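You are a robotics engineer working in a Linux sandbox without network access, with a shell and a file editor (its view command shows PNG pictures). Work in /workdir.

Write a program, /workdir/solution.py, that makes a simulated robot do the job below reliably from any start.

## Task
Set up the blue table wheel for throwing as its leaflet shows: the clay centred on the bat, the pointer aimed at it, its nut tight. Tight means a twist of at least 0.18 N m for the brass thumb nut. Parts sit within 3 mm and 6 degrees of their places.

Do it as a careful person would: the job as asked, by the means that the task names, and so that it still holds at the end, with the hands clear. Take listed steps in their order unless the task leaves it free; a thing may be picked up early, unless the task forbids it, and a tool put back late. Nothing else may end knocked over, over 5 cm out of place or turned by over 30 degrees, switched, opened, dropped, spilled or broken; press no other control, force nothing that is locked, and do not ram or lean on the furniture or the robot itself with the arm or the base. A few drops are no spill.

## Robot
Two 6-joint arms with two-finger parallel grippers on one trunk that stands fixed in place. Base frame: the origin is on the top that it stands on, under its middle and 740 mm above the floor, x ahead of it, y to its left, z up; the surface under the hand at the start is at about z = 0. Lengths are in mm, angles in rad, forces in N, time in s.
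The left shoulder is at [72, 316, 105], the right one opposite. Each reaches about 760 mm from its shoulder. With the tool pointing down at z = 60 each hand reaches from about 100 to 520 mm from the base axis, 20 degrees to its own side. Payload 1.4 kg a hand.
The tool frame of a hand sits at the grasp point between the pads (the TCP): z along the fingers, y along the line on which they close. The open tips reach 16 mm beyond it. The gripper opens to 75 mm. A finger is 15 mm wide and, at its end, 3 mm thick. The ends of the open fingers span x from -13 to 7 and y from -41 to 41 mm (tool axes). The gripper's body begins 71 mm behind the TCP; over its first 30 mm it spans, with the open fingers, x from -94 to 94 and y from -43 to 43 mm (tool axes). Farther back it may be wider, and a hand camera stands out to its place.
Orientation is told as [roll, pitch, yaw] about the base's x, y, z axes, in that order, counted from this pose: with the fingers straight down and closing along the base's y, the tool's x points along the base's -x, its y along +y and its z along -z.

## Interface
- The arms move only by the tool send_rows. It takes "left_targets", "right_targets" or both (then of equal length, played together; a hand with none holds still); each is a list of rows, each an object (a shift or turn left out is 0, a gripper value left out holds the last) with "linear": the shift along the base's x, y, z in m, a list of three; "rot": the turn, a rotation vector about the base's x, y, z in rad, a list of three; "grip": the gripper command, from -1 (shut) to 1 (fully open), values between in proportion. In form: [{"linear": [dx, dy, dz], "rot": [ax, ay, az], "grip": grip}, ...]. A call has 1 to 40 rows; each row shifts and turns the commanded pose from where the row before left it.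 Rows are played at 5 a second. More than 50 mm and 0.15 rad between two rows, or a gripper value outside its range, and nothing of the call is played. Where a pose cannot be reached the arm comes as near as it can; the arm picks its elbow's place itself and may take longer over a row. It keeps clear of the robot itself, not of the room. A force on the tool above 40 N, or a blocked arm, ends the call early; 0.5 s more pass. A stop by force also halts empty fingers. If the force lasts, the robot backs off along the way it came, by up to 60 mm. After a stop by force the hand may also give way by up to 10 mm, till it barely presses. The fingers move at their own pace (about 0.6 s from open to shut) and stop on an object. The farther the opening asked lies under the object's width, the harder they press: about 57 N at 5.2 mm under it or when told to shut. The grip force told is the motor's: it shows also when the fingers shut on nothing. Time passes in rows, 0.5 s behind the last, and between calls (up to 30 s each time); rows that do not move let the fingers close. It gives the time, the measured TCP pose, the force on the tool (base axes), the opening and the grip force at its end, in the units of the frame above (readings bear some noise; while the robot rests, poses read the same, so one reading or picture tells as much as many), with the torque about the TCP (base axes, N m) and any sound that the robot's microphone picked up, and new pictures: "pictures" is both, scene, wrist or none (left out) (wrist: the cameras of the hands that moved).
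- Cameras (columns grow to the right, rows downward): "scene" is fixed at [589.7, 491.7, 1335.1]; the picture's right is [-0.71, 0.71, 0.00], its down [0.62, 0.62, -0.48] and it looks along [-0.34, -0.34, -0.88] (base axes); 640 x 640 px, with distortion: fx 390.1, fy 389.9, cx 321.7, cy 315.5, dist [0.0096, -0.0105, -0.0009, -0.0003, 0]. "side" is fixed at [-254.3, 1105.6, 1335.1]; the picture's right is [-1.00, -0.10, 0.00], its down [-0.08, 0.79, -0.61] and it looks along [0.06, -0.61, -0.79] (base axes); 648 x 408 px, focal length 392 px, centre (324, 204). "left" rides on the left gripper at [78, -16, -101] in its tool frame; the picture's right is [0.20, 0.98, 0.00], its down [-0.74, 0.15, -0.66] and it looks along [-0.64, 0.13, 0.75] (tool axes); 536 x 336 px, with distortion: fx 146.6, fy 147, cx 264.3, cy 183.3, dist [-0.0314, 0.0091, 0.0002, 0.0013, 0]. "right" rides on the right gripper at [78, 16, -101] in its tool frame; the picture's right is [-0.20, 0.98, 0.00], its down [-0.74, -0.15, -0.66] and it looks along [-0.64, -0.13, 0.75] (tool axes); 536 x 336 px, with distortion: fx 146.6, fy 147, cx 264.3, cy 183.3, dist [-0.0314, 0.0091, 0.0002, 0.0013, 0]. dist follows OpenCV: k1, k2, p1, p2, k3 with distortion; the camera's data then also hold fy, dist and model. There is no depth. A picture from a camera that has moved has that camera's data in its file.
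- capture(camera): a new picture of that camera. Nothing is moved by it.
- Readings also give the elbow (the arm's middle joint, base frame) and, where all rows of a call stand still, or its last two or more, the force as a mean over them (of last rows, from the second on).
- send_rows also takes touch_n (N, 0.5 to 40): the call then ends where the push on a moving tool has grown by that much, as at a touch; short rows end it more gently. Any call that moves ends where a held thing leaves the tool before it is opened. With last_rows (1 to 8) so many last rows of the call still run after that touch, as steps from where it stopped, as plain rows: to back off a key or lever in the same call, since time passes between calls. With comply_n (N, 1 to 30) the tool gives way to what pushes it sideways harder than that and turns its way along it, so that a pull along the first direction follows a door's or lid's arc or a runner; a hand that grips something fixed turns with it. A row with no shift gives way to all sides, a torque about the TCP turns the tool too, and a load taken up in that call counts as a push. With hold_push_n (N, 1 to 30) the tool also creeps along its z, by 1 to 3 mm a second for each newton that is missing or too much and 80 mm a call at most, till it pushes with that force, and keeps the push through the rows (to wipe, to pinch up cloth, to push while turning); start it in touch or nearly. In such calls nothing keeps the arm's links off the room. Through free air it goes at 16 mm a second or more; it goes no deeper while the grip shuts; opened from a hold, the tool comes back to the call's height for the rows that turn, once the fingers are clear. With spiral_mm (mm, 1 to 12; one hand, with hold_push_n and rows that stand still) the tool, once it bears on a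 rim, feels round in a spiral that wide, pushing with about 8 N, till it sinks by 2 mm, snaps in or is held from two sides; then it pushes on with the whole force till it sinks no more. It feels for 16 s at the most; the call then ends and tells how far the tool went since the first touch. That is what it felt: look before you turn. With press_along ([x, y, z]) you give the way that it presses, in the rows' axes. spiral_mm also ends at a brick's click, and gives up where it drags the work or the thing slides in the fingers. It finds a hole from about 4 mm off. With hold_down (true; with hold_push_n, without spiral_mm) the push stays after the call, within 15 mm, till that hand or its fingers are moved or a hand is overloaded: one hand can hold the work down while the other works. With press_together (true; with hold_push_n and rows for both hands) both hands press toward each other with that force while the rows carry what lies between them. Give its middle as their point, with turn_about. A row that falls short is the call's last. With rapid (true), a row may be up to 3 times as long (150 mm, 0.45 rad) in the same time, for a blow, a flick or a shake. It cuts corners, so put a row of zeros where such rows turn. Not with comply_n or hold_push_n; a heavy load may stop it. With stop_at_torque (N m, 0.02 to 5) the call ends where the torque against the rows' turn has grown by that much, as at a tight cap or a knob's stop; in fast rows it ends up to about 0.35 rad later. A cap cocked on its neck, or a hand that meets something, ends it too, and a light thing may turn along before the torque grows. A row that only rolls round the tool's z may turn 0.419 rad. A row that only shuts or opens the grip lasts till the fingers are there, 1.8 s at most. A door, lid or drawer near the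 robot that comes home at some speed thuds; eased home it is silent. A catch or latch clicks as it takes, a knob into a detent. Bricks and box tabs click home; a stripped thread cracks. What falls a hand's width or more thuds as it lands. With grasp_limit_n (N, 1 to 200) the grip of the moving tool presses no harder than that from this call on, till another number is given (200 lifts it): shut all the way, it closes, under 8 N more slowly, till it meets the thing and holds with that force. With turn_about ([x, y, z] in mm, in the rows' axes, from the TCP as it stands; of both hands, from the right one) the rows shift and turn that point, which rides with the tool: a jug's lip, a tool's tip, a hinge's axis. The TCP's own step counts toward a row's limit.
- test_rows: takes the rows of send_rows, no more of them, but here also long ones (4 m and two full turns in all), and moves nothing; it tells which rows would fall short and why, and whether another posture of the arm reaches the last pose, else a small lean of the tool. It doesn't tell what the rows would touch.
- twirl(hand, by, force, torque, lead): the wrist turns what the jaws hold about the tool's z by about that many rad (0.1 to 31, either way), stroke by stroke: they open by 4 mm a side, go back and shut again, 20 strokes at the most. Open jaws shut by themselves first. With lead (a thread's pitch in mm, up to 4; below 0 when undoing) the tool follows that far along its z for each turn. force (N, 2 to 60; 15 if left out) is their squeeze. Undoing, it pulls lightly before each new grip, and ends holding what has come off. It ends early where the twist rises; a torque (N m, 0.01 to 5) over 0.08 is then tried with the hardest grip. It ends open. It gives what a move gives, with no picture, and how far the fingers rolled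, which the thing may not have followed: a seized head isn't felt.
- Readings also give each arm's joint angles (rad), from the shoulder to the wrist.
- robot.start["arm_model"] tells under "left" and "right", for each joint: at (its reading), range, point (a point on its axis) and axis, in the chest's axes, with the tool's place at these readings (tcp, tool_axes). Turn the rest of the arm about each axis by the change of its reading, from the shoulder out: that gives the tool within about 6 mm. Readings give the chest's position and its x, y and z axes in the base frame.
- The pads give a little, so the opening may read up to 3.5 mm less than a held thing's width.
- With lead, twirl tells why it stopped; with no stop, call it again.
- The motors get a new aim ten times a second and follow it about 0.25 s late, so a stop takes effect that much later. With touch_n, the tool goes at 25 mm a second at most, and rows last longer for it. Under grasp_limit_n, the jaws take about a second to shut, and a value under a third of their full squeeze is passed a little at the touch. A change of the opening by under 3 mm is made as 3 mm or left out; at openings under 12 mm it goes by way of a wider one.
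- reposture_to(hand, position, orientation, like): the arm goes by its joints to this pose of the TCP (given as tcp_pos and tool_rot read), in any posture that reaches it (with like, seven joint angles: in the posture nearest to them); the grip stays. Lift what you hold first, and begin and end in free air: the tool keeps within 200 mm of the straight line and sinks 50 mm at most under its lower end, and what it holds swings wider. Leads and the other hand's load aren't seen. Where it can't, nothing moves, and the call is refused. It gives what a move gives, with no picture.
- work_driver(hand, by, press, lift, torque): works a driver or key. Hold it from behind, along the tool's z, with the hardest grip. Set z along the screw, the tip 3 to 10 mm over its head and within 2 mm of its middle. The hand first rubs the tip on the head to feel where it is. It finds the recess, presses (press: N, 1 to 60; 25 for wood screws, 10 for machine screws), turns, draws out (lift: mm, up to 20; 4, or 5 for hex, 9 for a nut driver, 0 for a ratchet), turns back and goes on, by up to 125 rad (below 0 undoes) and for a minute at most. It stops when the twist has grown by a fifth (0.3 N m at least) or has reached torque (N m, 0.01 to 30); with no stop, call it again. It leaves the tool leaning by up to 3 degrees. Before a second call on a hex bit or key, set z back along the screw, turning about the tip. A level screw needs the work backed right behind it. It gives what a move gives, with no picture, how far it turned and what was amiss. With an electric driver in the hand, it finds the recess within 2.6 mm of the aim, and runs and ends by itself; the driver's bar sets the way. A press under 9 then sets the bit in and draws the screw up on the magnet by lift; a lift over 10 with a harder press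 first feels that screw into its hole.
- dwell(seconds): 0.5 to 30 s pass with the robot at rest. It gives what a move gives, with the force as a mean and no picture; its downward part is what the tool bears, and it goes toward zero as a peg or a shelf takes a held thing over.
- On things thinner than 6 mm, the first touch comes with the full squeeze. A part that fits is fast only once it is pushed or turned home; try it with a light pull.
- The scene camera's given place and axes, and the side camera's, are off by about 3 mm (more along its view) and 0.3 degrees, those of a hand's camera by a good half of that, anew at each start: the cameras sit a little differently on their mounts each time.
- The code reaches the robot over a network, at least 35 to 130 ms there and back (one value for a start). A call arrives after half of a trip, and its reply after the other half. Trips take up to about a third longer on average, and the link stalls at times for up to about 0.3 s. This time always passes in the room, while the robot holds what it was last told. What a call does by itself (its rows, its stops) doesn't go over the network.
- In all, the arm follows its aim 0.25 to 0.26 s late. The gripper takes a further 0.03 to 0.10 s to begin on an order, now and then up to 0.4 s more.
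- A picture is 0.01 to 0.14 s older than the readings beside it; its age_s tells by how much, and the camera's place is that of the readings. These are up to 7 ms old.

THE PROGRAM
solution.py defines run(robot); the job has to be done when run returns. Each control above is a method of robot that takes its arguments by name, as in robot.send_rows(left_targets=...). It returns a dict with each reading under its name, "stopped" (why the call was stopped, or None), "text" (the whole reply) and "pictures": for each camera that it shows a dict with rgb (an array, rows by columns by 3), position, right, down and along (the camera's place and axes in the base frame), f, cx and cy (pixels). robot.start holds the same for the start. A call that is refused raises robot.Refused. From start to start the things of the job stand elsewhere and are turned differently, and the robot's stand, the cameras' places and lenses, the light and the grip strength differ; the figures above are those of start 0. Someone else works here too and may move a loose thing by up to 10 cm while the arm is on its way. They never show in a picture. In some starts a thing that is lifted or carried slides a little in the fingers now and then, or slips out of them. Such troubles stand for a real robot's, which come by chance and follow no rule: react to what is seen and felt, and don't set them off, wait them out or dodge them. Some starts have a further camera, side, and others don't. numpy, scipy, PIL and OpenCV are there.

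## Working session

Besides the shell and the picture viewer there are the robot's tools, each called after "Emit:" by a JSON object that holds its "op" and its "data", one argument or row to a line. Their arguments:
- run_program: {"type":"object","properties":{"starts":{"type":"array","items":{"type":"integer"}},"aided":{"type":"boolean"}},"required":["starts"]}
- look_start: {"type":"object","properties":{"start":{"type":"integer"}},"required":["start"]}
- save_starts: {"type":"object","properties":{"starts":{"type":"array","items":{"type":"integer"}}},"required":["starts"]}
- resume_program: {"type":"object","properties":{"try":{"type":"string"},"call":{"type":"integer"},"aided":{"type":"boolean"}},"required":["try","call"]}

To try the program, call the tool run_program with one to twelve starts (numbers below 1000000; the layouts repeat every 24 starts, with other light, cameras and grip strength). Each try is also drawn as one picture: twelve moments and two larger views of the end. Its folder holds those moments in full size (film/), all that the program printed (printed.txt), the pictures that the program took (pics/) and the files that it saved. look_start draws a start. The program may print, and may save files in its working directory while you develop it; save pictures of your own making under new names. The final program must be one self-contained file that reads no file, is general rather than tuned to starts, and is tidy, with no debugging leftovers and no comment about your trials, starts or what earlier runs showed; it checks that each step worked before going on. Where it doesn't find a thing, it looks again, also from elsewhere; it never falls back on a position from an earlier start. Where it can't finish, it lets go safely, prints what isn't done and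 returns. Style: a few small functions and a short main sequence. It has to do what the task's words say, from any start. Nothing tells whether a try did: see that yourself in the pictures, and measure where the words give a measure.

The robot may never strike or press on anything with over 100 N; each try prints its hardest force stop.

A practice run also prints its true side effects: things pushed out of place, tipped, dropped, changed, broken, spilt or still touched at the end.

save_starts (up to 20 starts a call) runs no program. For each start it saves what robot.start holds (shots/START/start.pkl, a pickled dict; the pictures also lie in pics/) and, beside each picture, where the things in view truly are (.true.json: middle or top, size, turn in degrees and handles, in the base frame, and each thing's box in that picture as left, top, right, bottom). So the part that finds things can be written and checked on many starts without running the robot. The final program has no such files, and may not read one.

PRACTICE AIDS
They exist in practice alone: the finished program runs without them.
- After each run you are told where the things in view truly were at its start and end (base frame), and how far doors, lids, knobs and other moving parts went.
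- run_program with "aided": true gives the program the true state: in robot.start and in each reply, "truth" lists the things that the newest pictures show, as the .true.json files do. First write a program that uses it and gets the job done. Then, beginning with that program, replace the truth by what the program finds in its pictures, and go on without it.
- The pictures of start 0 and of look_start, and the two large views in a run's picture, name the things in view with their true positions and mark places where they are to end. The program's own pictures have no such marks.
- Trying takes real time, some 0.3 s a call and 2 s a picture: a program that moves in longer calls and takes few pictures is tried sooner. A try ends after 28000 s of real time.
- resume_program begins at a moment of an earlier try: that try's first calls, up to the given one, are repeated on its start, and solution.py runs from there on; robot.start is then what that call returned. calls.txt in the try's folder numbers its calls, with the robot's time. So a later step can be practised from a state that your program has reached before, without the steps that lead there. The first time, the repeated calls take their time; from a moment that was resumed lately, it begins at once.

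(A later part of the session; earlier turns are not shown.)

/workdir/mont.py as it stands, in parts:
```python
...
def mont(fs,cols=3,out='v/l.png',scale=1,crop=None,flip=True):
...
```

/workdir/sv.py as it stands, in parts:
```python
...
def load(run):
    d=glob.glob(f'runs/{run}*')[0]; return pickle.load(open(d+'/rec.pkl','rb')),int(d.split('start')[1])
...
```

Emit:
{"op": "run_program", "data": {
  "starts": [4812,4813,4814,4815,4816,4817,4818,4819,4820,4821,4822,4823],
  "aided": false
}}

```text
start 4812: the program ran to its end; ended at 1182 s after 660 calls; force stops 0; side effects: none; picture: runs/078_start4812/film.png
truly, at the start (base frame, mm): splash pan half middle [388.0, 450.0, 20.0], turned 0.0 degrees; splash pan half middle [380.0, 599.0, 20.0], turned 0.0 degrees; aluminium head middle [274.0, -15.0, 10.0], turned -87.0 degrees; small red bat middle [492.0, 1.0, 33.0], turned -86.0 degrees; stiff clay ball middle [219.0, -159.0, 22.0], turned -86.0 degrees; bat pin middle [340.0, -153.0, 29.0], turned -106.0 degrees; bat pin middle [383.0, -165.0, 29.0], turned -106.0 degrees; gauge post middle [431.0, -179.0, 72.0], turned -106.0 degrees; gauge pointer middle [550.0, 421.0, 8.0], turned -84.0 degrees; brass thumb nut middle [660.0, -112.0, 7.0], turned -90.0 degrees; table wheel middle [380.0, 230.0, 56.0], turned -90.0 degrees; banded barrel middle [360.0, -360.0, 37.0], turned -90.0 degrees; blue bar die middle [416.0, -270.0, 5.0], turned -90.0 degrees; red strap die middle [338.0, -270.0, 5.0], turned -90.0 degrees; clay slug middle [475.0, -355.0, 24.0], turned -90.0 degrees; white piston middle [495.0, -270.0, 19.0], turned -90.0 degrees
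truly, at the end (base frame, mm): splash pan half middle [319.0, 229.0, 86.0], turned 90.0 degrees; splash pan half middle [441.0, 230.0, 86.0], turned -91.0 degrees; aluminium head middle [380.0, 230.0, 104.0], turned -90.0 degrees; small red bat middle [380.0, 229.0, 119.0], turned -90.0 degrees; stiff clay ball middle [379.0, 230.0, 145.0], turned 5.0 degrees; bat pin middle [380.0, 172.0, 113.0], turned -93.0 degrees; gauge post middle [482.0, 128.0, 134.0], turned -43.0 degrees; gauge pointer middle [450.0, 160.0, 183.0], turned -45.0 degrees; brass thumb nut middle [482.0, 128.0, 198.0], turned -179.0 degrees; banded barrel middle [360.0, -360.0, 37.0], turned -90.0 degrees; die ring middle [265.0, -360.0, 7.0], turned -90.0 degrees; clay slug middle [475.0, -355.0, 24.0], turned -90.0 degrees; red strap die middle [338.0, -270.0, 5.0], turned -90.0 degrees; table wheel middle [380.0, 230.0, 56.0], turned -90.0 degrees; yellow coil die middle [260.0, -270.0, 5.0], turned -90.0 degrees; blue bar die middle [416.0, -270.0, 5.0], turned -90.0 degrees

start 4813: the program ran to its end; ended at 1351 s after 677 calls; force stops 0; side effects: none; picture: runs/078_start4813/film.png
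truly, at the start (base frame, mm): splash pan half middle [384.0, 354.0, 20.0], turned 4.0 degrees; splash pan half middle [380.0, 499.0, 20.0], turned 0.0 degrees; aluminium head middle [263.0, -112.0, 10.0], turned -90.0 degrees; small red bat middle [498.0, -102.0, 33.0], turned -90.0 degrees; stiff clay ball middle [250.0, -258.0, 22.0], turned -80.0 degrees; bat pin middle [347.0, -280.0, 29.0], turned -66.0 degrees; bat pin middle [388.0, -262.0, 29.0], turned -66.0 degrees; gauge post middle [433.0, -241.0, 72.0], turned -66.0 degrees; gauge pointer middle [556.0, 266.0, 8.0], turned -99.0 degrees; brass thumb nut middle [636.0, -198.0, 7.0], turned -65.0 degrees; pin rack middle [392.0, -260.0, 15.0], turned -66.0 degrees; blue bar die middle [416.0, -370.0, 5.0], turned -90.0 degrees; red strap die middle [338.0, -370.0, 5.0], turned -90.0 degrees; white piston middle [495.0, -370.0, 19.0], turned -90.0 degrees; banded barrel middle [360.0, -460.0, 37.0], turned -90.0 degrees; table wheel middle [380.0, 130.0, 56.0], turned -90.0 degrees
truly, at the end (base frame, mm): splash pan half middle [318.0, 130.0, 86.0], turned 90.0 degrees; splash pan half middle [440.0, 131.0, 86.0], turned -90.0 degrees; aluminium head middle [380.0, 130.0, 104.0], turned -90.0 degrees; small red bat middle [381.0, 129.0, 119.0], turned -90.0 degrees; stiff clay ball middle [380.0, 129.0, 145.0], turned -80.0 degrees; bat pin middle [380.0, 71.0, 113.0], turned 8.0 degrees; gauge post middle [482.0, 28.0, 134.0], turned -45.0 degrees; gauge pointer middle [450.0, 59.0, 183.0], turned -45.0 degrees; brass thumb nut middle [481.0, 28.0, 198.0], turned -49.0 degrees; banded barrel middle [360.0, -460.0, 37.0], turned -90.0 degrees; red strap die middle [338.0, -370.0, 5.0], turned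 -90.0 degrees; die ring middle [265.0, -460.0, 7.0], turned -90.0 degrees; yellow coil die middle [260.0, -370.0, 5.0], turned -90.0 degrees; blue bar die middle [416.0, -370.0, 5.0], turned -90.0 degrees; clay slug middle [475.0, -455.0, 24.0], turned -90.0 degrees; pin rack middle [391.0, -260.0, 15.0], turned -66.0 degrees

start 4814: the program ran to its end; ended at 1375 s after 693 calls; force stops 0; side effects: none; picture: runs/078_start4814/film.png
truly, at the start (base frame, mm): splash pan half middle [364.0, 445.0, 20.0], turned 2.0 degrees; splash pan half middle [385.0, 599.0, 20.0], turned 4.0 degrees; aluminium head middle [271.0, -5.0, 10.0], turned -98.0 degrees; small red bat middle [498.0, -2.0, 33.0], turned -90.0 degrees; stiff clay ball middle [209.0, -157.0, 22.0], turned -73.0 degrees; bat pin middle [356.0, -168.0, 29.0], turned -89.0 degrees; bat pin middle [401.0, -168.0, 29.0], turned -89.0 degrees; gauge post middle [451.0, -167.0, 72.0], turned -89.0 degrees; gauge pointer middle [568.0, 514.0, 8.0], turned -115.0 degrees; brass thumb nut middle [629.0, -79.0, 7.0], turned -58.0 degrees; banded barrel middle [360.0, -360.0, 37.0], turned -90.0 degrees; blue bar die middle [416.0, -270.0, 5.0], turned -90.0 degrees; red strap die middle [338.0, -270.0, 5.0], turned -90.0 degrees; clay slug middle [475.0, -355.0, 24.0], turned -90.0 degrees; white piston middle [495.0, -270.0, 19.0], turned -90.0 degrees; pin rack middle [406.0, -168.0, 15.0], turned -89.0 degrees
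truly, at the end (base frame, mm): splash pan half middle [318.0, 230.0, 86.0], turned 90.0 degrees; splash pan half middle [440.0, 231.0, 86.0], turned -90.0 degrees; aluminium head middle [380.0, 230.0, 104.0], turned -89.0 degrees; small red bat middle [381.0, 229.0, 119.0], turned -89.0 degrees; stiff clay ball middle [380.0, 230.0, 145.0], turned -46.0 degrees; bat pin middle [381.0, 172.0, 113.0], turned -89.0 degrees; gauge post middle [482.0, 128.0, 134.0], turned -44.0 degrees; gauge pointer middle [450.0, 160.0, 183.0], turned -45.0 degrees; brass thumb nut middle [481.0, 129.0, 198.0], turned -141.0 degrees; banded barrel middle [360.0, -360.0, 37.0], turned -90.0 degrees; die ring middle [265.0, -360.0, 7.0], turned -90.0 degrees; clay slug middle [475.0, -355.0, 24.0], turned -90.0 degrees; red strap die middle [338.0, -270.0, 5.0], turned -90.0 degrees; table wheel middle [380.0, 230.0, 56.0], turned -90.0 degrees; yellow coil die middle [260.0, -270.0, 5.0], turned -90.0 degrees; blue bar die middle [416.0, -270.0, 5.0], turned -90.0 degrees

start 4815: the program ran to its end; ended at 1225 s after 655 calls; force stops 0; side effects: none; picture: runs/078_start4815/film.png
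truly, at the start (base frame, mm): splash pan half middle [311.0, 638.0, 20.0], turned 2.0 degrees; splash pan half middle [338.0, 794.0, 20.0], turned -3.0 degrees; aluminium head middle [298.0, 190.0, 10.0], turned -92.0 degrees; small red bat middle [482.0, 199.0, 33.0], turned -99.0 degrees; stiff clay ball middle [269.0, 36.0, 22.0], turned -124.0 degrees; bat pin middle [361.0, 66.0, 29.0], turned -95.0 degrees; bat pin middle [406.0, 62.0, 29.0], turned -95.0 degrees; gauge post middle [456.0, 58.0, 72.0], turned -95.0 degrees; gauge pointer middle [546.0, 676.0, 8.0], turned -94.0 degrees; brass thumb nut middle [425.0, -6.0, 7.0], turned -86.0 degrees; table wheel middle [380.0, 430.0, 56.0], turned -90.0 degrees; banded barrel middle [360.0, -160.0, 37.0], turned -90.0 degrees; bat rest middle [482.0, 199.0, 14.0], turned -99.0 degrees; clay slug middle [475.0, -155.0, 24.0], turned -90.0 degrees; green yoke middle [430.0, -475.0, 6.0], turned 0.0 degrees; die ring middle [265.0, -160.0, 7.0], turned -90.0 degrees
truly, at the end (base frame, mm): splash pan half middle [319.0, 429.0, 86.0], turned 90.0 degrees; splash pan half middle [441.0, 429.0, 86.0], turned -90.0 degrees; aluminium head middle [380.0, 430.0, 104.0], turned 90.0 degrees; small red bat middle [380.0, 430.0, 119.0], turned -90.0 degrees; stiff clay ball middle [380.0, 432.0, 145.0], turned -110.0 degrees; bat pin middle [381.0, 372.0, 113.0], turned -92.0 degrees; gauge post middle [482.0, 328.0, 134.0], turned -43.0 degrees; gauge pointer middle [450.0, 360.0, 183.0], turned -45.0 degrees; brass thumb nut middle [482.0, 328.0, 198.0], turned -107.0 degrees; table wheel middle [380.0, 430.0, 56.0], turned -90.0 degrees; green yoke middle [430.0, -475.0, 6.0], turned 0.0 degrees; screw block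 middle [430.0, -555.0, 18.0], turned -90.0 degrees; catch board middle [300.0, -585.0, 15.0], turned -90.0 degrees; banded barrel middle [360.0, -160.0, 37.0], turned -90.0 degrees; bat rest middle [482.0, 199.0, 14.0], turned -99.0 degrees; die ring middle [265.0, -160.0, 7.0], turned -90.0 degrees

start 4816: the program ran to its end; ended at 1315 s after 717 calls; force stops 0; side effects: none; picture: runs/078_start4816/film.png
truly, at the start (base frame, mm): splash pan half middle [293.0, 341.0, 20.0], turned 4.0 degrees; splash pan half middle [379.0, 493.0, 20.0], turned 0.0 degrees; aluminium head middle [317.0, -95.0, 10.0], turned -88.0 degrees; small red bat middle [494.0, -111.0, 33.0], turned -94.0 degrees; stiff clay ball middle [196.0, -193.0, 22.0], turned -92.0 degrees; bat pin middle [355.0, -286.0, 29.0], turned -88.0 degrees; bat pin middle [400.0, -284.0, 29.0], turned -88.0 degrees; gauge post middle [450.0, -283.0, 72.0], turned -88.0 degrees; gauge pointer middle [555.0, 246.0, 8.0], turned -93.0 degrees; brass thumb nut middle [635.0, -212.0, 7.0], turned -91.0 degrees; pin rack middle [405.0, -284.0, 15.0], turned -88.0 degrees; blue bar die middle [416.0, -370.0, 5.0], turned -90.0 degrees; red strap die middle [338.0, -370.0, 5.0], turned -90.0 degrees; white piston middle [495.0, -370.0, 19.0], turned -90.0 degrees; banded barrel middle [360.0, -460.0, 37.0], turned -90.0 degrees; table wheel middle [380.0, 130.0, 56.0], turned -90.0 degrees
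truly, at the end (base frame, mm): splash pan half middle [318.0, 130.0, 86.0], turned 90.0 degrees; splash pan half middle [440.0, 131.0, 86.0], turned -90.0 degrees; aluminium head middle [380.0, 130.0, 104.0], turned -90.0 degrees; small red bat middle [379.0, 130.0, 119.0], turned -90.0 degrees; stiff clay ball middle [380.0, 129.0, 145.0], turned -37.0 degrees; bat pin middle [379.0, 72.0, 113.0], turned -76.0 degrees; gauge post middle [482.0, 28.0, 134.0], turned -46.0 degrees; gauge pointer middle [451.0, 60.0, 183.0], turned -45.0 degrees; brass thumb nut middle [482.0, 29.0, 198.0], turned -68.0 degrees; banded barrel middle [360.0, -460.0, 37.0], turned -90.0 degrees; red strap die middle [338.0, -370.0, 5.0], turned -90.0 degrees; die ring middle [265.0, -460.0, 7.0], turned -90.0 degrees; yellow coil die middle [260.0, -370.0, 5.0], turned -90.0 degrees; blue bar die middle [416.0, -370.0, 5.0], turned -90.0 degrees; clay slug middle [475.0, -455.0, 24.0], turned -90.0 degrees; pin rack middle [406.0, -285.0, 15.0], turned -89.0 degrees

start 4817: the program ran to its end; ended at 1453 s after 759 calls; force stops 0; side effects: none; picture: runs/078_start4817/film.png
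truly, at the start (base frame, mm): splash pan half middle [374.0, 356.0, 20.0], turned 2.0 degrees; splash pan half middle [380.0, 499.0, 20.0], turned 0.0 degrees; aluminium head middle [314.0, -98.0, 10.0], turned -98.0 degrees; small red bat middle [498.0, -102.0, 33.0], turned -90.0 degrees; stiff clay ball middle [296.0, -267.0, 22.0], turned -81.0 degrees; bat pin middle [375.0, -252.0, 29.0], turned -93.0 degrees; bat pin middle [420.0, -255.0, 29.0], turned -93.0 degrees; gauge post middle [469.0, -258.0, 72.0], turned -93.0 degrees; gauge pointer middle [561.0, 326.0, 8.0], turned -97.0 degrees; brass thumb nut middle [535.0, -214.0, 7.0], turned -120.0 degrees; pin rack middle [424.0, -255.0, 15.0], turned -93.0 degrees; blue bar die middle [416.0, -370.0, 5.0], turned -90.0 degrees; red strap die middle [338.0, -370.0, 5.0], turned -90.0 degrees; white piston middle [495.0, -370.0, 19.0], turned -90.0 degrees; table wheel middle [380.0, 130.0, 56.0], turned -90.0 degrees; banded barrel middle [360.0, -460.0, 37.0], turned -90.0 degrees
truly, at the end (base frame, mm): splash pan half middle [319.0, 130.0, 86.0], turned 91.0 degrees; splash pan half middle [441.0, 130.0, 86.0], turned -90.0 degrees; aluminium head middle [380.0, 130.0, 104.0], turned -90.0 degrees; small red bat middle [378.0, 130.0, 119.0], turned -90.0 degrees; stiff clay ball middle [379.0, 131.0, 145.0], turned -87.0 degrees; bat pin middle [379.0, 72.0, 113.0], turned -76.0 degrees; gauge post middle [482.0, 28.0, 134.0], turned -48.0 degrees; gauge pointer middle [450.0, 60.0, 183.0], turned -45.0 degrees; brass thumb nut middle [481.0, 29.0, 198.0], turned -93.0 degrees; banded barrel middle [360.0, -460.0, 37.0], turned -90.0 degrees; red strap die middle [338.0, -370.0, 5.0], turned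 -90.0 degrees; die ring middle [265.0, -460.0, 7.0], turned -90.0 degrees; yellow coil die middle [260.0, -370.0, 5.0], turned -90.0 degrees; blue bar die middle [416.0, -370.0, 5.0], turned -90.0 degrees; clay slug middle [475.0, -455.0, 24.0], turned -90.0 degrees; white piston middle [495.0, -370.0, 19.0], turned -90.0 degrees

start 4818: the program ran to its end; ended at 1269 s after 675 calls; force stops 0; side effects: none; picture: runs/078_start4818/film.png
truly, at the start (base frame, mm): splash pan half middle [321.0, 343.0, 20.0], turned -2.0 degrees; splash pan half middle [357.0, 495.0, 20.0], turned -3.0 degrees; aluminium head middle [313.0, -101.0, 10.0], turned -98.0 degrees; small red bat middle [498.0, -102.0, 33.0], turned -90.0 degrees; stiff clay ball middle [152.0, -203.0, 22.0], turned -108.0 degrees; bat pin middle [363.0, -268.0, 29.0], turned -96.0 degrees; bat pin middle [407.0, -272.0, 29.0], turned -96.0 degrees; gauge post middle [457.0, -277.0, 72.0], turned -96.0 degrees; gauge pointer middle [552.0, 283.0, 8.0], turned -103.0 degrees; brass thumb nut middle [650.0, -221.0, 7.0], turned -111.0 degrees; pin rack middle [412.0, -273.0, 15.0], turned -96.0 degrees; blue bar die middle [416.0, -370.0, 5.0], turned -90.0 degrees; red strap die middle [338.0, -370.0, 5.0], turned -90.0 degrees; white piston middle [495.0, -370.0, 19.0], turned -90.0 degrees; table wheel middle [380.0, 130.0, 56.0], turned -90.0 degrees; banded barrel middle [360.0, -460.0, 37.0], turned -90.0 degrees
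truly, at the end (base frame, mm): splash pan half middle [319.0, 129.0, 86.0], turned 90.0 degrees; splash pan half middle [442.0, 130.0, 86.0], turned -90.0 degrees; aluminium head middle [380.0, 130.0, 104.0], turned -90.0 degrees; small red bat middle [379.0, 130.0, 119.0], turned -90.0 degrees; stiff clay ball middle [379.0, 130.0, 145.0], turned -108.0 degrees; bat pin middle [379.0, 73.0, 113.0], turned -61.0 degrees; gauge post middle [482.0, 29.0, 134.0], turned -44.0 degrees; gauge pointer middle [450.0, 61.0, 183.0], turned -46.0 degrees; brass thumb nut middle [481.0, 29.0, 198.0], turned -98.0 degrees; banded barrel middle [360.0, -460.0, 37.0], turned -90.0 degrees; red strap die middle [338.0, -370.0, 5.0], turned -90.0 degrees; die ring middle [265.0, -460.0, 7.0], turned -90.0 degrees; yellow coil die middle [260.0, -370.0, 5.0], turned -90.0 degrees; blue bar die middle [416.0, -370.0, 5.0], turned -90.0 degrees; clay slug middle [475.0, -455.0, 24.0], turned -90.0 degrees; pin rack middle [412.0, -272.0, 15.0], turned -96.0 degrees

start 4819: the program ran to its end; ended at 1248 s after 702 calls; force stops 0; side effects: none; picture: runs/078_start4819/film.png
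truly, at the start (base frame, mm): splash pan half middle [390.0, 349.0, 20.0], turned 1.0 degrees; splash pan half middle [385.0, 495.0, 20.0], turned 0.0 degrees; aluminium head middle [303.0, -110.0, 10.0], turned -80.0 degrees; small red bat middle [498.0, -102.0, 33.0], turned -90.0 degrees; stiff clay ball middle [174.0, -243.0, 22.0], turned -99.0 degrees; bat pin middle [368.0, -266.0, 29.0], turned -107.0 degrees; bat pin middle [411.0, -279.0, 29.0], turned -107.0 degrees; gauge post middle [459.0, -293.0, 72.0], turned -107.0 degrees; gauge pointer middle [546.0, 410.0, 8.0], turned -86.0 degrees; brass thumb nut middle [635.0, -146.0, 7.0], turned -80.0 degrees; pin rack middle [416.0, -280.0, 15.0], turned -107.0 degrees; blue bar die middle [416.0, -370.0, 5.0], turned -90.0 degrees; red strap die middle [338.0, -370.0, 5.0], turned -90.0 degrees; white piston middle [495.0, -370.0, 19.0], turned -90.0 degrees; table wheel middle [380.0, 130.0, 56.0], turned -90.0 degrees; banded barrel middle [360.0, -460.0, 37.0], turned -90.0 degrees
truly, at the end (base frame, mm): splash pan half middle [319.0, 129.0, 86.0], turned 90.0 degrees; splash pan half middle [441.0, 131.0, 86.0], turned -90.0 degrees; aluminium head middle [380.0, 130.0, 104.0], turned -90.0 degrees; small red bat middle [379.0, 130.0, 119.0], turned -89.0 degrees; stiff clay ball middle [380.0, 129.0, 145.0], turned -97.0 degrees; bat pin middle [379.0, 188.0, 113.0], turned -59.0 degrees; bat pin middle [380.0, 72.0, 113.0], turned -74.0 degrees; gauge post middle [482.0, 29.0, 134.0], turned -45.0 degrees; gauge pointer middle [450.0, 60.0, 183.0], turned -45.0 degrees; brass thumb nut middle [481.0, 29.0, 198.0], turned -116.0 degrees; banded barrel middle [360.0, -460.0, 37.0], turned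 -90.0 degrees; red strap die middle [338.0, -370.0, 5.0], turned -90.0 degrees; die ring middle [265.0, -460.0, 7.0], turned -90.0 degrees; yellow coil die middle [260.0, -370.0, 5.0], turned -90.0 degrees; blue bar die middle [416.0, -370.0, 5.0], turned -90.0 degrees; clay slug middle [475.0, -455.0, 24.0], turned -90.0 degrees

start 4820: the program ran to its end; ended at 1321 s after 744 calls; force stops 0; side effects: none; picture: runs/078_start4820/film.png
truly, at the start (base frame, mm): splash pan half middle [344.0, 340.0, 20.0], turned -1.0 degrees; splash pan half middle [341.0, 493.0, 20.0], turned -2.0 degrees; aluminium head middle [307.0, -99.0, 10.0], turned -78.0 degrees; small red bat middle [498.0, -102.0, 33.0], turned -90.0 degrees; stiff clay ball middle [248.0, -247.0, 22.0], turned -76.0 degrees; bat pin middle [360.0, -263.0, 29.0], turned -88.0 degrees; bat pin middle [405.0, -262.0, 29.0], turned -88.0 degrees; gauge post middle [455.0, -260.0, 72.0], turned -88.0 degrees; gauge pointer middle [551.0, 281.0, 8.0], turned -99.0 degrees; brass thumb nut middle [517.0, -264.0, 7.0], turned -66.0 degrees; pin rack middle [410.0, -262.0, 15.0], turned -88.0 degrees; blue bar die middle [416.0, -370.0, 5.0], turned -90.0 degrees; red strap die middle [338.0, -370.0, 5.0], turned -90.0 degrees; white piston middle [495.0, -370.0, 19.0], turned -90.0 degrees; table wheel middle [380.0, 130.0, 56.0], turned -90.0 degrees; banded barrel middle [360.0, -460.0, 37.0], turned -90.0 degrees
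truly, at the end (base frame, mm): splash pan half middle [319.0, 129.0, 86.0], turned 90.0 degrees; splash pan half middle [442.0, 131.0, 86.0], turned -90.0 degrees; aluminium head middle [380.0, 130.0, 104.0], turned -90.0 degrees; small red bat middle [381.0, 131.0, 119.0], turned -90.0 degrees; stiff clay ball middle [381.0, 131.0, 145.0], turned -83.0 degrees; bat pin middle [380.0, 73.0, 113.0], turned -63.0 degrees; gauge post middle [481.0, 29.0, 134.0], turned -44.0 degrees; gauge pointer middle [450.0, 60.0, 183.0], turned -45.0 degrees; brass thumb nut middle [481.0, 29.0, 198.0], turned -135.0 degrees; banded barrel middle [360.0, -460.0, 37.0], turned -90.0 degrees; red strap die middle [338.0, -370.0, 5.0], turned -90.0 degrees; die ring middle [265.0, -460.0, 7.0], turned -90.0 degrees; yellow coil die middle [260.0, -370.0, 5.0], turned -90.0 degrees; blue bar die middle [416.0, -370.0, 5.0], turned -90.0 degrees; clay slug middle [475.0, -455.0, 24.0], turned -90.0 degrees; pin rack middle [410.0, -262.0, 15.0], turned -88.0 degrees

start 4821: the program ran to its end; ended at 1349 s after 727 calls; force stops 0; side effects: none; picture: runs/078_start4821/film.png
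truly, at the start (base frame, mm): splash pan half middle [334.0, 350.0, 20.0], turned 6.0 degrees; splash pan half middle [380.0, 499.0, 20.0], turned 0.0 degrees; aluminium head middle [299.0, -113.0, 10.0], turned -87.0 degrees; small red bat middle [498.0, -102.0, 33.0], turned -90.0 degrees; stiff clay ball middle [246.0, -285.0, 22.0], turned -117.0 degrees; bat pin middle [359.0, -266.0, 29.0], turned -90.0 degrees; bat pin middle [404.0, -266.0, 29.0], turned -90.0 degrees; gauge post middle [454.0, -266.0, 72.0], turned -90.0 degrees; gauge pointer middle [531.0, 359.0, 8.0], turned -73.0 degrees; brass thumb nut middle [553.0, -280.0, 7.0], turned -60.0 degrees; pin rack middle [409.0, -266.0, 15.0], turned -90.0 degrees; blue bar die middle [416.0, -370.0, 5.0], turned -90.0 degrees; red strap die middle [338.0, -370.0, 5.0], turned -90.0 degrees; white piston middle [495.0, -370.0, 19.0], turned -90.0 degrees; banded barrel middle [360.0, -460.0, 37.0], turned -90.0 degrees; table wheel middle [380.0, 130.0, 56.0], turned -90.0 degrees
truly, at the end (base frame, mm): splash pan half middle [319.0, 129.0, 86.0], turned 91.0 degrees; splash pan half middle [442.0, 130.0, 86.0], turned -90.0 degrees; aluminium head middle [380.0, 130.0, 104.0], turned -90.0 degrees; small red bat middle [380.0, 131.0, 119.0], turned -90.0 degrees; stiff clay ball middle [380.0, 131.0, 145.0], turned -118.0 degrees; bat pin middle [380.0, 73.0, 113.0], turned -77.0 degrees; gauge post middle [482.0, 28.0, 134.0], turned -45.0 degrees; gauge pointer middle [450.0, 59.0, 183.0], turned -45.0 degrees; brass thumb nut middle [482.0, 29.0, 198.0], turned -35.0 degrees; banded barrel middle [360.0, -460.0, 37.0], turned -90.0 degrees; red strap die middle [338.0, -370.0, 5.0], turned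 -90.0 degrees; die ring middle [265.0, -460.0, 7.0], turned -90.0 degrees; yellow coil die middle [260.0, -370.0, 5.0], turned -90.0 degrees; blue bar die middle [416.0, -370.0, 5.0], turned -90.0 degrees; clay slug middle [475.0, -455.0, 24.0], turned -90.0 degrees; pin rack middle [409.0, -266.0, 15.0], turned -90.0 degrees

start 4822: the program ran to its end; ended at 1437 s after 775 calls; force stops 0; side effects: none; picture: runs/078_start4822/film.png
truly, at the start (base frame, mm): splash pan half middle [369.0, 340.0, 20.0], turned 3.0 degrees; splash pan half middle [382.0, 503.0, 20.0], turned 0.0 degrees; aluminium head middle [219.0, -108.0, 10.0], turned -78.0 degrees; small red bat middle [492.0, -116.0, 33.0], turned -92.0 degrees; stiff clay ball middle [239.0, -264.0, 22.0], turned -95.0 degrees; bat pin middle [348.0, -247.0, 29.0], turned -100.0 degrees; bat pin middle [392.0, -255.0, 29.0], turned -100.0 degrees; gauge post middle [442.0, -264.0, 72.0], turned -100.0 degrees; gauge pointer middle [535.0, 356.0, 8.0], turned -99.0 degrees; brass thumb nut middle [563.0, -265.0, 7.0], turned -93.0 degrees; pin rack middle [397.0, -256.0, 15.0], turned -100.0 degrees; blue bar die middle [416.0, -370.0, 5.0], turned -90.0 degrees; red strap die middle [338.0, -370.0, 5.0], turned -90.0 degrees; white piston middle [495.0, -370.0, 19.0], turned -90.0 degrees; table wheel middle [380.0, 130.0, 56.0], turned -90.0 degrees; banded barrel middle [360.0, -460.0, 37.0], turned -90.0 degrees
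truly, at the end (base frame, mm): splash pan half middle [319.0, 129.0, 86.0], turned 90.0 degrees; splash pan half middle [442.0, 131.0, 86.0], turned -90.0 degrees; aluminium head middle [380.0, 130.0, 104.0], turned -90.0 degrees; small red bat middle [379.0, 130.0, 119.0], turned -90.0 degrees; stiff clay ball middle [380.0, 131.0, 145.0], turned -123.0 degrees; bat pin middle [380.0, 72.0, 113.0], turned -75.0 degrees; gauge post middle [482.0, 29.0, 134.0], turned -47.0 degrees; gauge pointer middle [451.0, 60.0, 183.0], turned -45.0 degrees; brass thumb nut middle [482.0, 29.0, 198.0], turned -123.0 degrees; banded barrel middle [360.0, -460.0, 37.0], turned -90.0 degrees; red strap die middle [338.0, -370.0, 5.0], turned -90.0 degrees; die ring middle [265.0, -460.0, 7.0], turned -90.0 degrees; yellow coil die middle [260.0, -370.0, 5.0], turned -90.0 degrees; blue bar die middle [416.0, -370.0, 5.0], turned -90.0 degrees; clay slug middle [475.0, -455.0, 24.0], turned -90.0 degrees; pin rack middle [397.0, -257.0, 15.0], turned -100.0 degrees

start 4823: the program ran to its end; ended at 1385 s after 732 calls; force stops 0; side effects: none; picture: runs/078_start4823/film.png
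truly, at the start (base frame, mm): splash pan half middle [383.0, 352.0, 20.0], turned -2.0 degrees; splash pan half middle [369.0, 505.0, 20.0], turned 1.0 degrees; aluminium head middle [320.0, -93.0, 10.0], turned -84.0 degrees; small red bat middle [498.0, -102.0, 33.0], turned -90.0 degrees; stiff clay ball middle [132.0, -174.0, 22.0], turned -70.0 degrees; bat pin middle [337.0, -265.0, 29.0], turned -94.0 degrees; bat pin middle [382.0, -268.0, 29.0], turned -94.0 degrees; gauge post middle [431.0, -272.0, 72.0], turned -94.0 degrees; gauge pointer middle [556.0, 395.0, 8.0], turned -91.0 degrees; brass thumb nut middle [498.0, -221.0, 7.0], turned -95.0 degrees; pin rack middle [387.0, -268.0, 15.0], turned -94.0 degrees; blue bar die middle [416.0, -370.0, 5.0], turned -90.0 degrees; red strap die middle [338.0, -370.0, 5.0], turned -90.0 degrees; white piston middle [495.0, -370.0, 19.0], turned -90.0 degrees; banded barrel middle [360.0, -460.0, 37.0], turned -90.0 degrees; table wheel middle [380.0, 130.0, 56.0], turned -90.0 degrees
truly, at the end (base frame, mm): splash pan half middle [319.0, 129.0, 86.0], turned 91.0 degrees; splash pan half middle [441.0, 131.0, 86.0], turned -90.0 degrees; aluminium head middle [380.0, 130.0, 104.0], turned -90.0 degrees; small red bat middle [380.0, 129.0, 119.0], turned -89.0 degrees; stiff clay ball middle [379.0, 130.0, 145.0], turned -40.0 degrees; bat pin middle [381.0, 72.0, 113.0], turned -77.0 degrees; gauge post middle [481.0, 28.0, 134.0], turned -46.0 degrees; gauge pointer middle [450.0, 60.0, 183.0], turned -45.0 degrees; brass thumb nut middle [481.0, 29.0, 198.0], turned -68.0 degrees; banded barrel middle [360.0, -460.0, 37.0], turned -90.0 degrees; red strap die middle [338.0, -370.0, 5.0], turned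 -90.0 degrees; die ring middle [265.0, -460.0, 7.0], turned -90.0 degrees; yellow coil die middle [260.0, -370.0, 5.0], turned -90.0 degrees; blue bar die middle [416.0, -370.0, 5.0], turned -90.0 degrees; clay slug middle [475.0, -455.0, 24.0], turned -90.0 degrees; pin rack middle [386.0, -269.0, 15.0], turned -95.0 degrees
```

```bash
cd /workdir && for d in runs/078_*; do echo "$d: $(cat $d/printed.txt | wc -c) bytes printed"; done; ls runs/078_start4815 runs/078_start4815/film; ls runs/078_start4815/pics | tail -5; tail -12 runs/078_start4815/calls.txt | cut -c1-400; cat mont.py
```

```text
runs/078_start4812: 0 bytes printed
runs/078_start4813: 0 bytes printed
runs/078_start4814: 0 bytes printed
runs/078_start4815: 0 bytes printed
runs/078_start4816: 0 bytes printed
runs/078_start4817: 0 bytes printed
runs/078_start4818: 0 bytes printed
runs/078_start4819: 0 bytes printed
runs/078_start4820: 0 bytes printed
runs/078_start4821: 0 bytes printed
runs/078_start4822: 0 bytes printed
runs/078_start4823: 0 bytes printed
runs/078_start4815:
calls.txt
film
film.png
pics
printed.txt
solution.py

runs/078_start4815/film:
00_0s.png
01_67s.png
02_94s.png
03_137s.png
04_213s.png
05_302s.png
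06_382s.png
07_526s.png
08_739s.png
09_962s.png
10_1068s.png
11_1225s.png
693_left.png
702_right.json
702_right.png
703_left.json
703_left.png
644 1196.6 s send_rows
645 1197.4 s send_rows
646 1200.1 s send_rows
647 1201.1 s send_rows
648 1201.9 s send_rows
649 1202.7 s send_rows
650 1204.1 s send_rows
651 1205.8 s send_rows
652 1211.8 s send_rows
653 1212.5 s send_rows
654 1221.5 s send_rows
655 1224.9 s send_rows
import cv2,numpy as np,glob,sys
def mont(fs,cols=3,out='v/l.png',scale=1,crop=None,flip=True):
    ims=[]
    for f in fs:
        im=cv2.imread(f) if isinstance(f,str) else f
        if crop: im=im[crop[1]:crop[3],crop[0]:crop[2]]
        if flip: im=im[::-1,::-1]
        im=cv2.resize(np.ascontiguousarray(im),None,fx=scale,fy=scale,interpolation=cv2.INTER_CUBIC)
        if isinstance(f,str): cv2.putText(im,f.split('/')[-1][:-4],(3,14),0,0.5,(255,0,255),1)
        ims.append(im)
    h=max(i.shape[0] for i in ims); w=max(i.shape[1] for i in ims)
    ims=[cv2.copyMakeBorder(i,0,h-i.shape[0],0,w-i.shape[1],0) for i in ims]
    while len(ims)%cols: ims.append(ims[0]*0)
    cv2.imwrite(out,np.vstack([np.hstack(ims[i:i+cols]) for i in range(0,len(ims),cols)]))
def wrist(run): return [f for f in sorted(glob.glob(f'runs/{run}*/pics/*.png')) if ('left' in f or 'right' in f) and '/000_' not in f]
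```

View /workdir/runs/078_start4815/film.png

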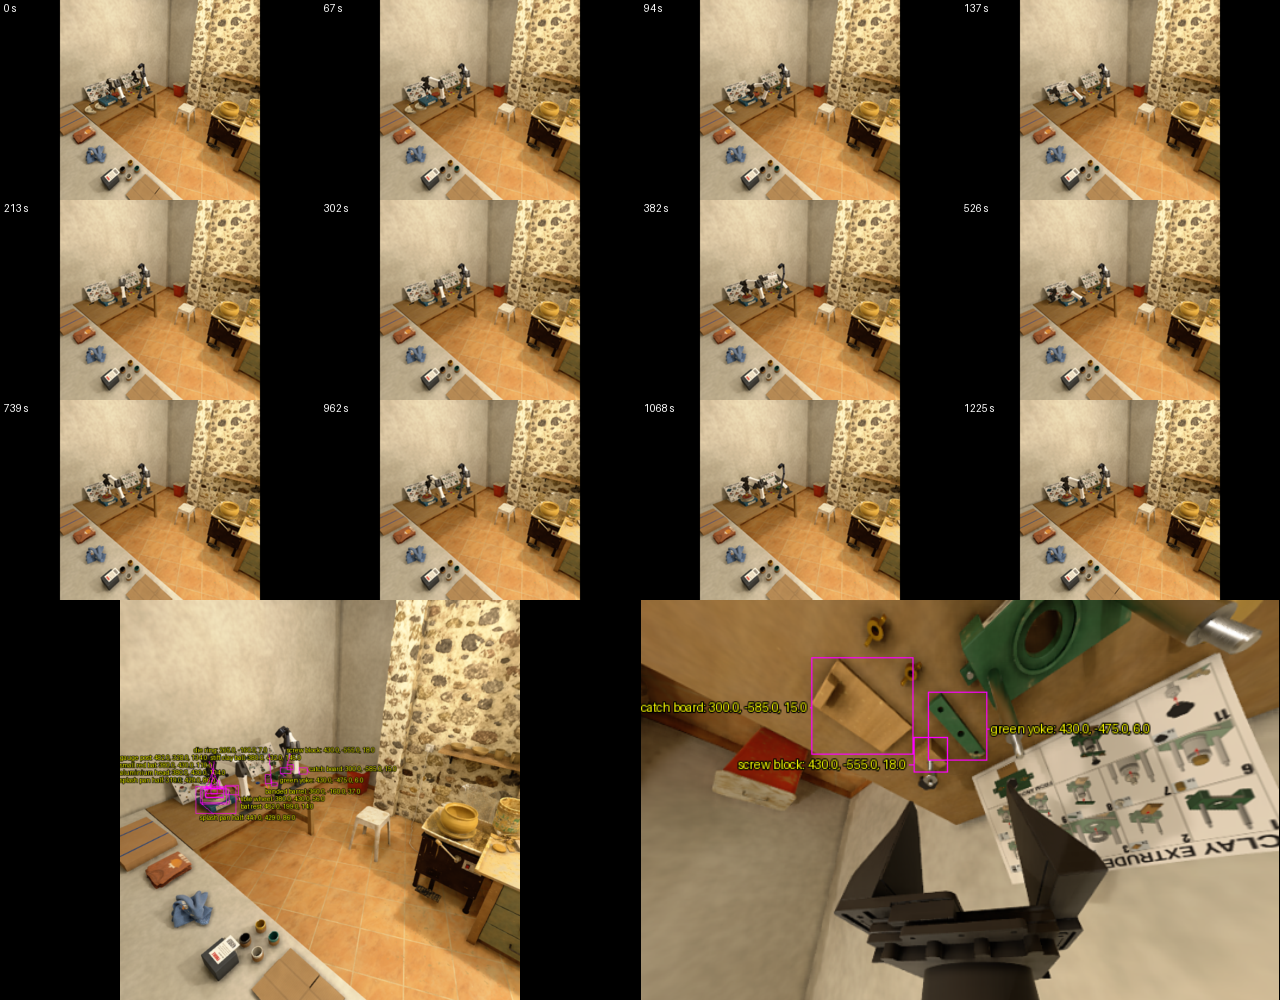

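```bash
cd /workdir && cat src/85_nut.py src/90_main.py
```

```text
# -------------------------------------------------------------------- the nut

NUT_OPENING = 40
NUT_SEAT = 125.5  # over the post's foot
NUT_START = pose((NUT_SEAT + 6) * Z)  # where its thread takes
PITCH = 1.0
POST_PLAY = 4.7 * DEG
STOOD_UP = np.array([0.3, 0.3, 0.3, 0.008, 0.008, 0.06])  # how near to upright a stroke leaves the post
TIGHT = 0.33  # N m as read, which leaves 0.18 N m beyond the joints' friction


def on_nut(nut, heading, tilt):
    return pinch(nut.pose[:3, 3] + 8.5 * Z, heading, tilt, 4.5)


def stroke_room(cell, nut):
    """The arm and tilt with which the nut can be turned farthest in one grip, and the headings to go through."""
    solids, runs = cell.solids([nut]), []
    for arm, tilt in itertools.product(cell.arms, np.arange(35, 56, 5) * DEG):
        def easy(heading):
            return min(arm.ease(lifted(on_nut(nut, heading, tilt), h), NUT_OPENING, solids) for h in (2, -6)) > 0.6
        runs += [(arm, tilt, list(run)[:21]) for good, run in itertools.groupby(np.arange(120, -121, -5) * DEG, easy) if good]
    runs = [run for run in runs if len(run[2]) > 2]
    if not runs:
        raise Failed('neither hand has room to turn the nut')
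    return max(runs, key=lambda run: len(run[2]) - 12 * run[1])


def wring(arm, centre, angle):
    """Turns on in small steps; tells whether the twist came up to a tight one."""
    start = arm.pose
    while offset(start, arm.pose)[5] > angle + 4 * DEG:
        arm.swing(centre, -5 * DEG)
        arm.send([arm.reading] * 2)
        log('   twist', arm.twist)
        if arm.twist > TIGHT:
            return True
    return False


def tighten(cell, nut, post):
    """Screws the nut down stroke by stroke, then wrings it tight."""
    arm, tilt, headings = stroke_room(cell, nut)
    angle, snug = headings[-1] - headings[0], False
    park(arm.other)
    arm.travel(lifted(on_nut(nut, headings[0], tilt), 25), NUT_OPENING)
    arm.look(nut, post)
    arm.reach(lifted(on_nut(nut, headings[0], tilt), 15))
    for _ in range(int(12 * 2 * np.pi / -angle)):
        arm.look(nut, post)
        log('   NUT', nut.local[2, 3].round(1), snug)
        arm.reach(on_nut(nut, headings[0], tilt), 1.0)
        arm.grip(0, grasp_limit_n=200)
        if arm.opening < 18:
            arm.grip(NUT_OPENING)
            arm.move(lifted(arm.pose, 25))
            raise Lost(nut, 'was missed by the fingers')
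        start, centre = arm.pose, nut.pose[:3, 3]
        tight = snug and wring(arm, centre, angle)
        if not snug:
            snug = bool(arm.swing(centre, angle, 1.5, stop_at_torque=0.2)['stopped'])
        elif not tight:
            snug = False
        arm.grip(NUT_OPENING)
        if tight:
            arm.move(lifted(arm.pose, 25))
            if nut.local[2, 3] > NUT_SEAT + 2:
                raise Failed('the nut jams above the pointer')
            return
        turned = offset(start, arm.pose)[5]
        arm.swing(centre, -turned)
        nut.T = lifted(nut.T, PITCH * turned / (2 * np.pi))
        nut.loosen([0, 0, 0.4, 0, 0, 0], nut.pose)
        post.put(post.T, STOOD_UP, post.parent)
    raise Failed('the nut does not come tight')


class Gauge:
    """A hand over the fastened pointer. Pointer and post each have play, and the nut drags both round."""

    def __init__(self, cell, pointer, seat):
        self.pointer, self.post, self.wheel, self.seat = pointer, pointer.parent, pointer.parent.parent, seat
        planner = Planner(cell, pointer)
        holds = [hold._replace(opening=42) for hold in planner.holds(UPRIGHT) if hold.grasp.point[0] > 50 and hold.merit > 0.2]
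        holds = planner.sift(holds, [self.wheel.pose @ seat], 0)
        if not holds:
            raise Failed('neither hand can reach the pointer')
        self.hold, self.arm = holds[0], holds[0].arm
        self.watcher = second_eye(self.arm, self.post.middle + 12 * Z, [self.tool, lifted(self.tool, 25)])
        if not self.watcher:
            park(self.arm.other)
        self.arm.travel(lifted(self.tool, 25), self.hold.opening)

    @property
    def tool(self):
        return self.wheel.pose @ self.seat @ self.hold.grasp.tool

    def sight(self):
        """How far the post's top is seen to lean toward the clay, and by what angle the pointer misses it."""
        self.post.put(self.post.T, [0.3, 0.3, 0.5, 0.02, 0.02, 0.06], self.wheel)
        self.pointer.put(self.pointer.T, [0.3, 0.3, 0.1, 0.003, 0.003, 0.06], self.post)
        fit = max(arm.look(self.wheel, self.pointer, self.post)[self.pointer] for arm in (self.watcher, self.arm) if arm)
        miss = offset(np.eye(4), inv(self.wheel.pose @ self.seat) @ self.pointer.pose)
        log('   AIM', round(fit, 2), miss * [1, 1, 1, 57, 57, 57])
        return (miss[0], miss[5]) if fit > THERE else (np.nan, np.nan)

    @contextlib.contextmanager
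    def pinched(self, force):
        self.arm.reach(self.tool, pace=6, touch_n=10)
        self.arm.grip(0, grasp_limit_n=force)
        yield
        self.arm.grip(self.hold.opening)
        self.arm.move(lifted(self.arm.pose, 25))

    def square(self):
        """Swings the pointer through the post's play both ways, which sets it straight on the post."""
        self.sight()
        with self.pinched(200):
            for way in (1, -1):
                for _ in range(10):
                    if not self.sight()[1] * way < POST_PLAY - DEG:
                        break
                    self.arm.swing(self.post.pose[:3, 3], 2 * DEG * way)

    def aim(self):
        """A pinch turns the pointer to the clay, and tilts a leaning post upright about its foot."""
        for attempt in range(7):
            lean, angle = self.sight()
            astray = lean < -2 or lean > 0.5 + attempt / 5
            if abs(angle) < (1.6 + attempt / 5) * DEG and not astray:
                return
            with self.pinched(15):
                if astray:
                    foot = self.pointer.pose @ pose(-120 * Z)
                    self.arm.move(foot @ spin(-(lean + 1.4 * (lean > 0)) / 120, Y) @ inv(foot) @ self.arm.pose, pace=2)
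        raise Failed('the pointer does not stay aimed at the clay')


def fasten(cell, nut, post):
    """Tightens the nut. One that the fingers miss is looked for, and is lifted only if it has come off the post."""
    try:
        tighten(cell, nut, post)
    except Lost:
        find_again(cell, nut, [(post, nut.local), (post, NUT_START)])
        where = place(inv(post.pose), nut.pose[:3, 3])
        if norm(where - NUT_SEAT * Z) < 15:
            nut.put(pose(where * Z), SEATED, post)
        else:
            install(cell, nut, post, NUT_START)
        tighten(cell, nut, post)


# --------------------------------------------------------------------- the job

def clay_seat(bat, wheel):
    """The bat has some play on its pins: halfway between its middle and the wheel's axis."""
    return pose(place(inv(bat.pose) @ wheel.pose, bat.pose[2, 3] * Z) * [0.5, 0.5, 0] + 9 * Z)


def check_clay(cell, ball, bat, seat, within):
    """Looks at the clay with both hands, and centres it again if it is off."""
    for leeway in (0, 0.3):
        ball.put(seat, [2, 2, 0.2, 0.005, 0.005, 0.01], bat)
        fits = [arm.look(bat, ball)[ball] for arm in cell.arms
                if visit(cell, [arm], ring(ball.middle, 35), (70, 100), lambda eye: unit(eye - ball.middle)[2])]
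        log('   CLAY', fits, offset(bat.pose @ seat, ball.pose)[:3], ball.middle - bat.parent.parent.pose[:3, 3])
        if fits and max(fits) < THERE:
            find_again(cell, ball, [(bat, seat)])
        if sits(ball, bat, seat, within + leeway):
            return
        install(cell, ball, bat, seat)


def leaflet(cell):
    """The steps in their order, each with its name."""
    (wheel,), (head,), (bat,), (ball,), (post,), (pointer,), (nut,) = map(
        cell.named, ('wheel', 'head', 'bat', 'ball', 'post', 'pointer', 'nut'))
    pans, pins = sorted(cell.named('pan'), key=lambda pan: pan.pose[1, 3]), cell.named('pin')
    aimed = lifted(SOCKET, DECK + 110.3) @ spin(np.pi / 2)
    return {
        'first pan half': lambda: install(cell, pans[0], wheel, lifted(spin(np.pi / 2), DECK)),
        'second pan half': lambda: install(cell, pans[1], wheel, lifted(spin(-np.pi / 2), DECK)),
        'head': lambda: install(cell, head, wheel, pose(94.3 * Z)),
        'first pin': lambda: install(cell, pins[0], head, pose((0, 58.1, 20))),
        'second pin': lambda: install(cell, pins[1], head, pose((0, -58.1, 20))),
        'bat': lambda: install(cell, bat, head, pose(20 * Z)),
        'clay': lambda: install(cell, ball, bat, clay_seat(bat, wheel)),
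        'centring the clay': lambda: check_clay(cell, ball, bat, clay_seat(bat, wheel), 1.2),
        'post': lambda: install(cell, post, wheel, lifted(SOCKET, DECK)),
        'pointer': lambda: install(cell, pointer, post, inv(post.T) @ aimed),
        'nut': lambda: install(cell, nut, post, NUT_START),
        'screwing the nut down': lambda: fasten(cell, nut, post),
        'setting the pointer straight': lambda: Gauge(cell, pointer, aimed).square(),
        'tightening the nut': lambda: fasten(cell, nut, post),
        'checking the clay': lambda: check_clay(cell, ball, bat, clay_seat(bat, wheel), 1.9),
        'aiming the pointer': lambda: Gauge(cell, pointer, aimed).aim(),
    }


def wake(cell):
    """Lifts the hands straight up from between the things that they start over."""
    for arm in cell.arms:
        out = unit((arm.pose[:3, 3] - arm.chain.links[0]) * [1, 1, 0])
        arm.move(shifted(arm.pose, np.r_[(230 - arm.pose[2, 3]) * Z + 10 * out, 0.45 * np.cross(out, Z)]), pace=12)


def stand_back(cell):
    """Puts down what is still held and takes both hands clear."""
    for arm in sorted(cell.arms, key=lambda arm: (bool(arm.held), -arm.pose[2, 3])):
        with contextlib.suppress(Failed, cell.robot.Refused):
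            put_away(arm)
            arm.grip(arm.opening + 6)
            park(arm)


def run(robot):
    cell, steps = Cell(robot), {'all of it': None}
    try:
        wake(cell)
        survey(cell)
        steps = leaflet(cell)
        for name in list(steps):
            log('STEP', name)
            steps[name]()
            del steps[name]
    except (Failed, robot.Refused) as trouble:
        log('FAILED', trouble)
        print(f'Stopped: {trouble}. Not done: {", ".join(steps)}.')
    stand_back(cell)
```

```bash
cd /workdir && cat > endpins.py <<'E'
import sys,glob,json,cv2,numpy as np
from mont import mont
run=sys.argv[1]; ims=[]
for d in sorted(glob.glob(f'runs/{run}_*')):
    s=int(d.split('start')[1]); l=s%24
    wy=430 if l==15 else 230 if l in (0,1,4,9,10,11,12,14) else 130
    fs=[f for f in sorted(glob.glob(d+'/pics/*.json'),key=lambda f:int(f.split('/')[-1].split('_')[0])) if ('left' in f or 'right' in f) and 'true' not in f][-14:]
    best=None
    for f in fs:
        j=json.load(open(f)); j=j.get('camera',j)
        p=np.array(j['position']); R=np.array([j['right'],j['down'],j['along']])
        P=np.array([[380,wy,125],[380,wy+58,123],[380,wy-58,123]])
        Q=(P-p)@R.T
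        if (Q[:,2]<20).any(): continue
        uv=Q[:,:2]/Q[:,2:]*j['f']+[j['cx'],j['cy']]
        if (uv<10).any() or (uv[:,0]>526).any() or (uv[:,1]>326).any(): continue
        sc=-np.linalg.norm((P[1]-p)[:2])
        if best is None or sc>best[0]: best=(sc,f,uv[0])
    im=cv2.imread(best[1][:-5]+'.png'); u,v=best[2].astype(int)
    im=cv2.copyMakeBorder(im,100,100,100,100,0)[v+10:v+190,u+10:u+190][::-1,::-1]
    im=cv2.resize(np.ascontiguousarray(im),None,fx=1.9,fy=1.9,interpolation=cv2.INTER_CUBIC)
    cv2.putText(im,f'{s} '+best[1].split('/')[-1][:-5],(3,14),0,0.5,(255,0,255),1); ims.append(im)
mont(ims,4,'v/l.png',flip=False)
E
python endpins.py 078
```

```text
(no output)
```

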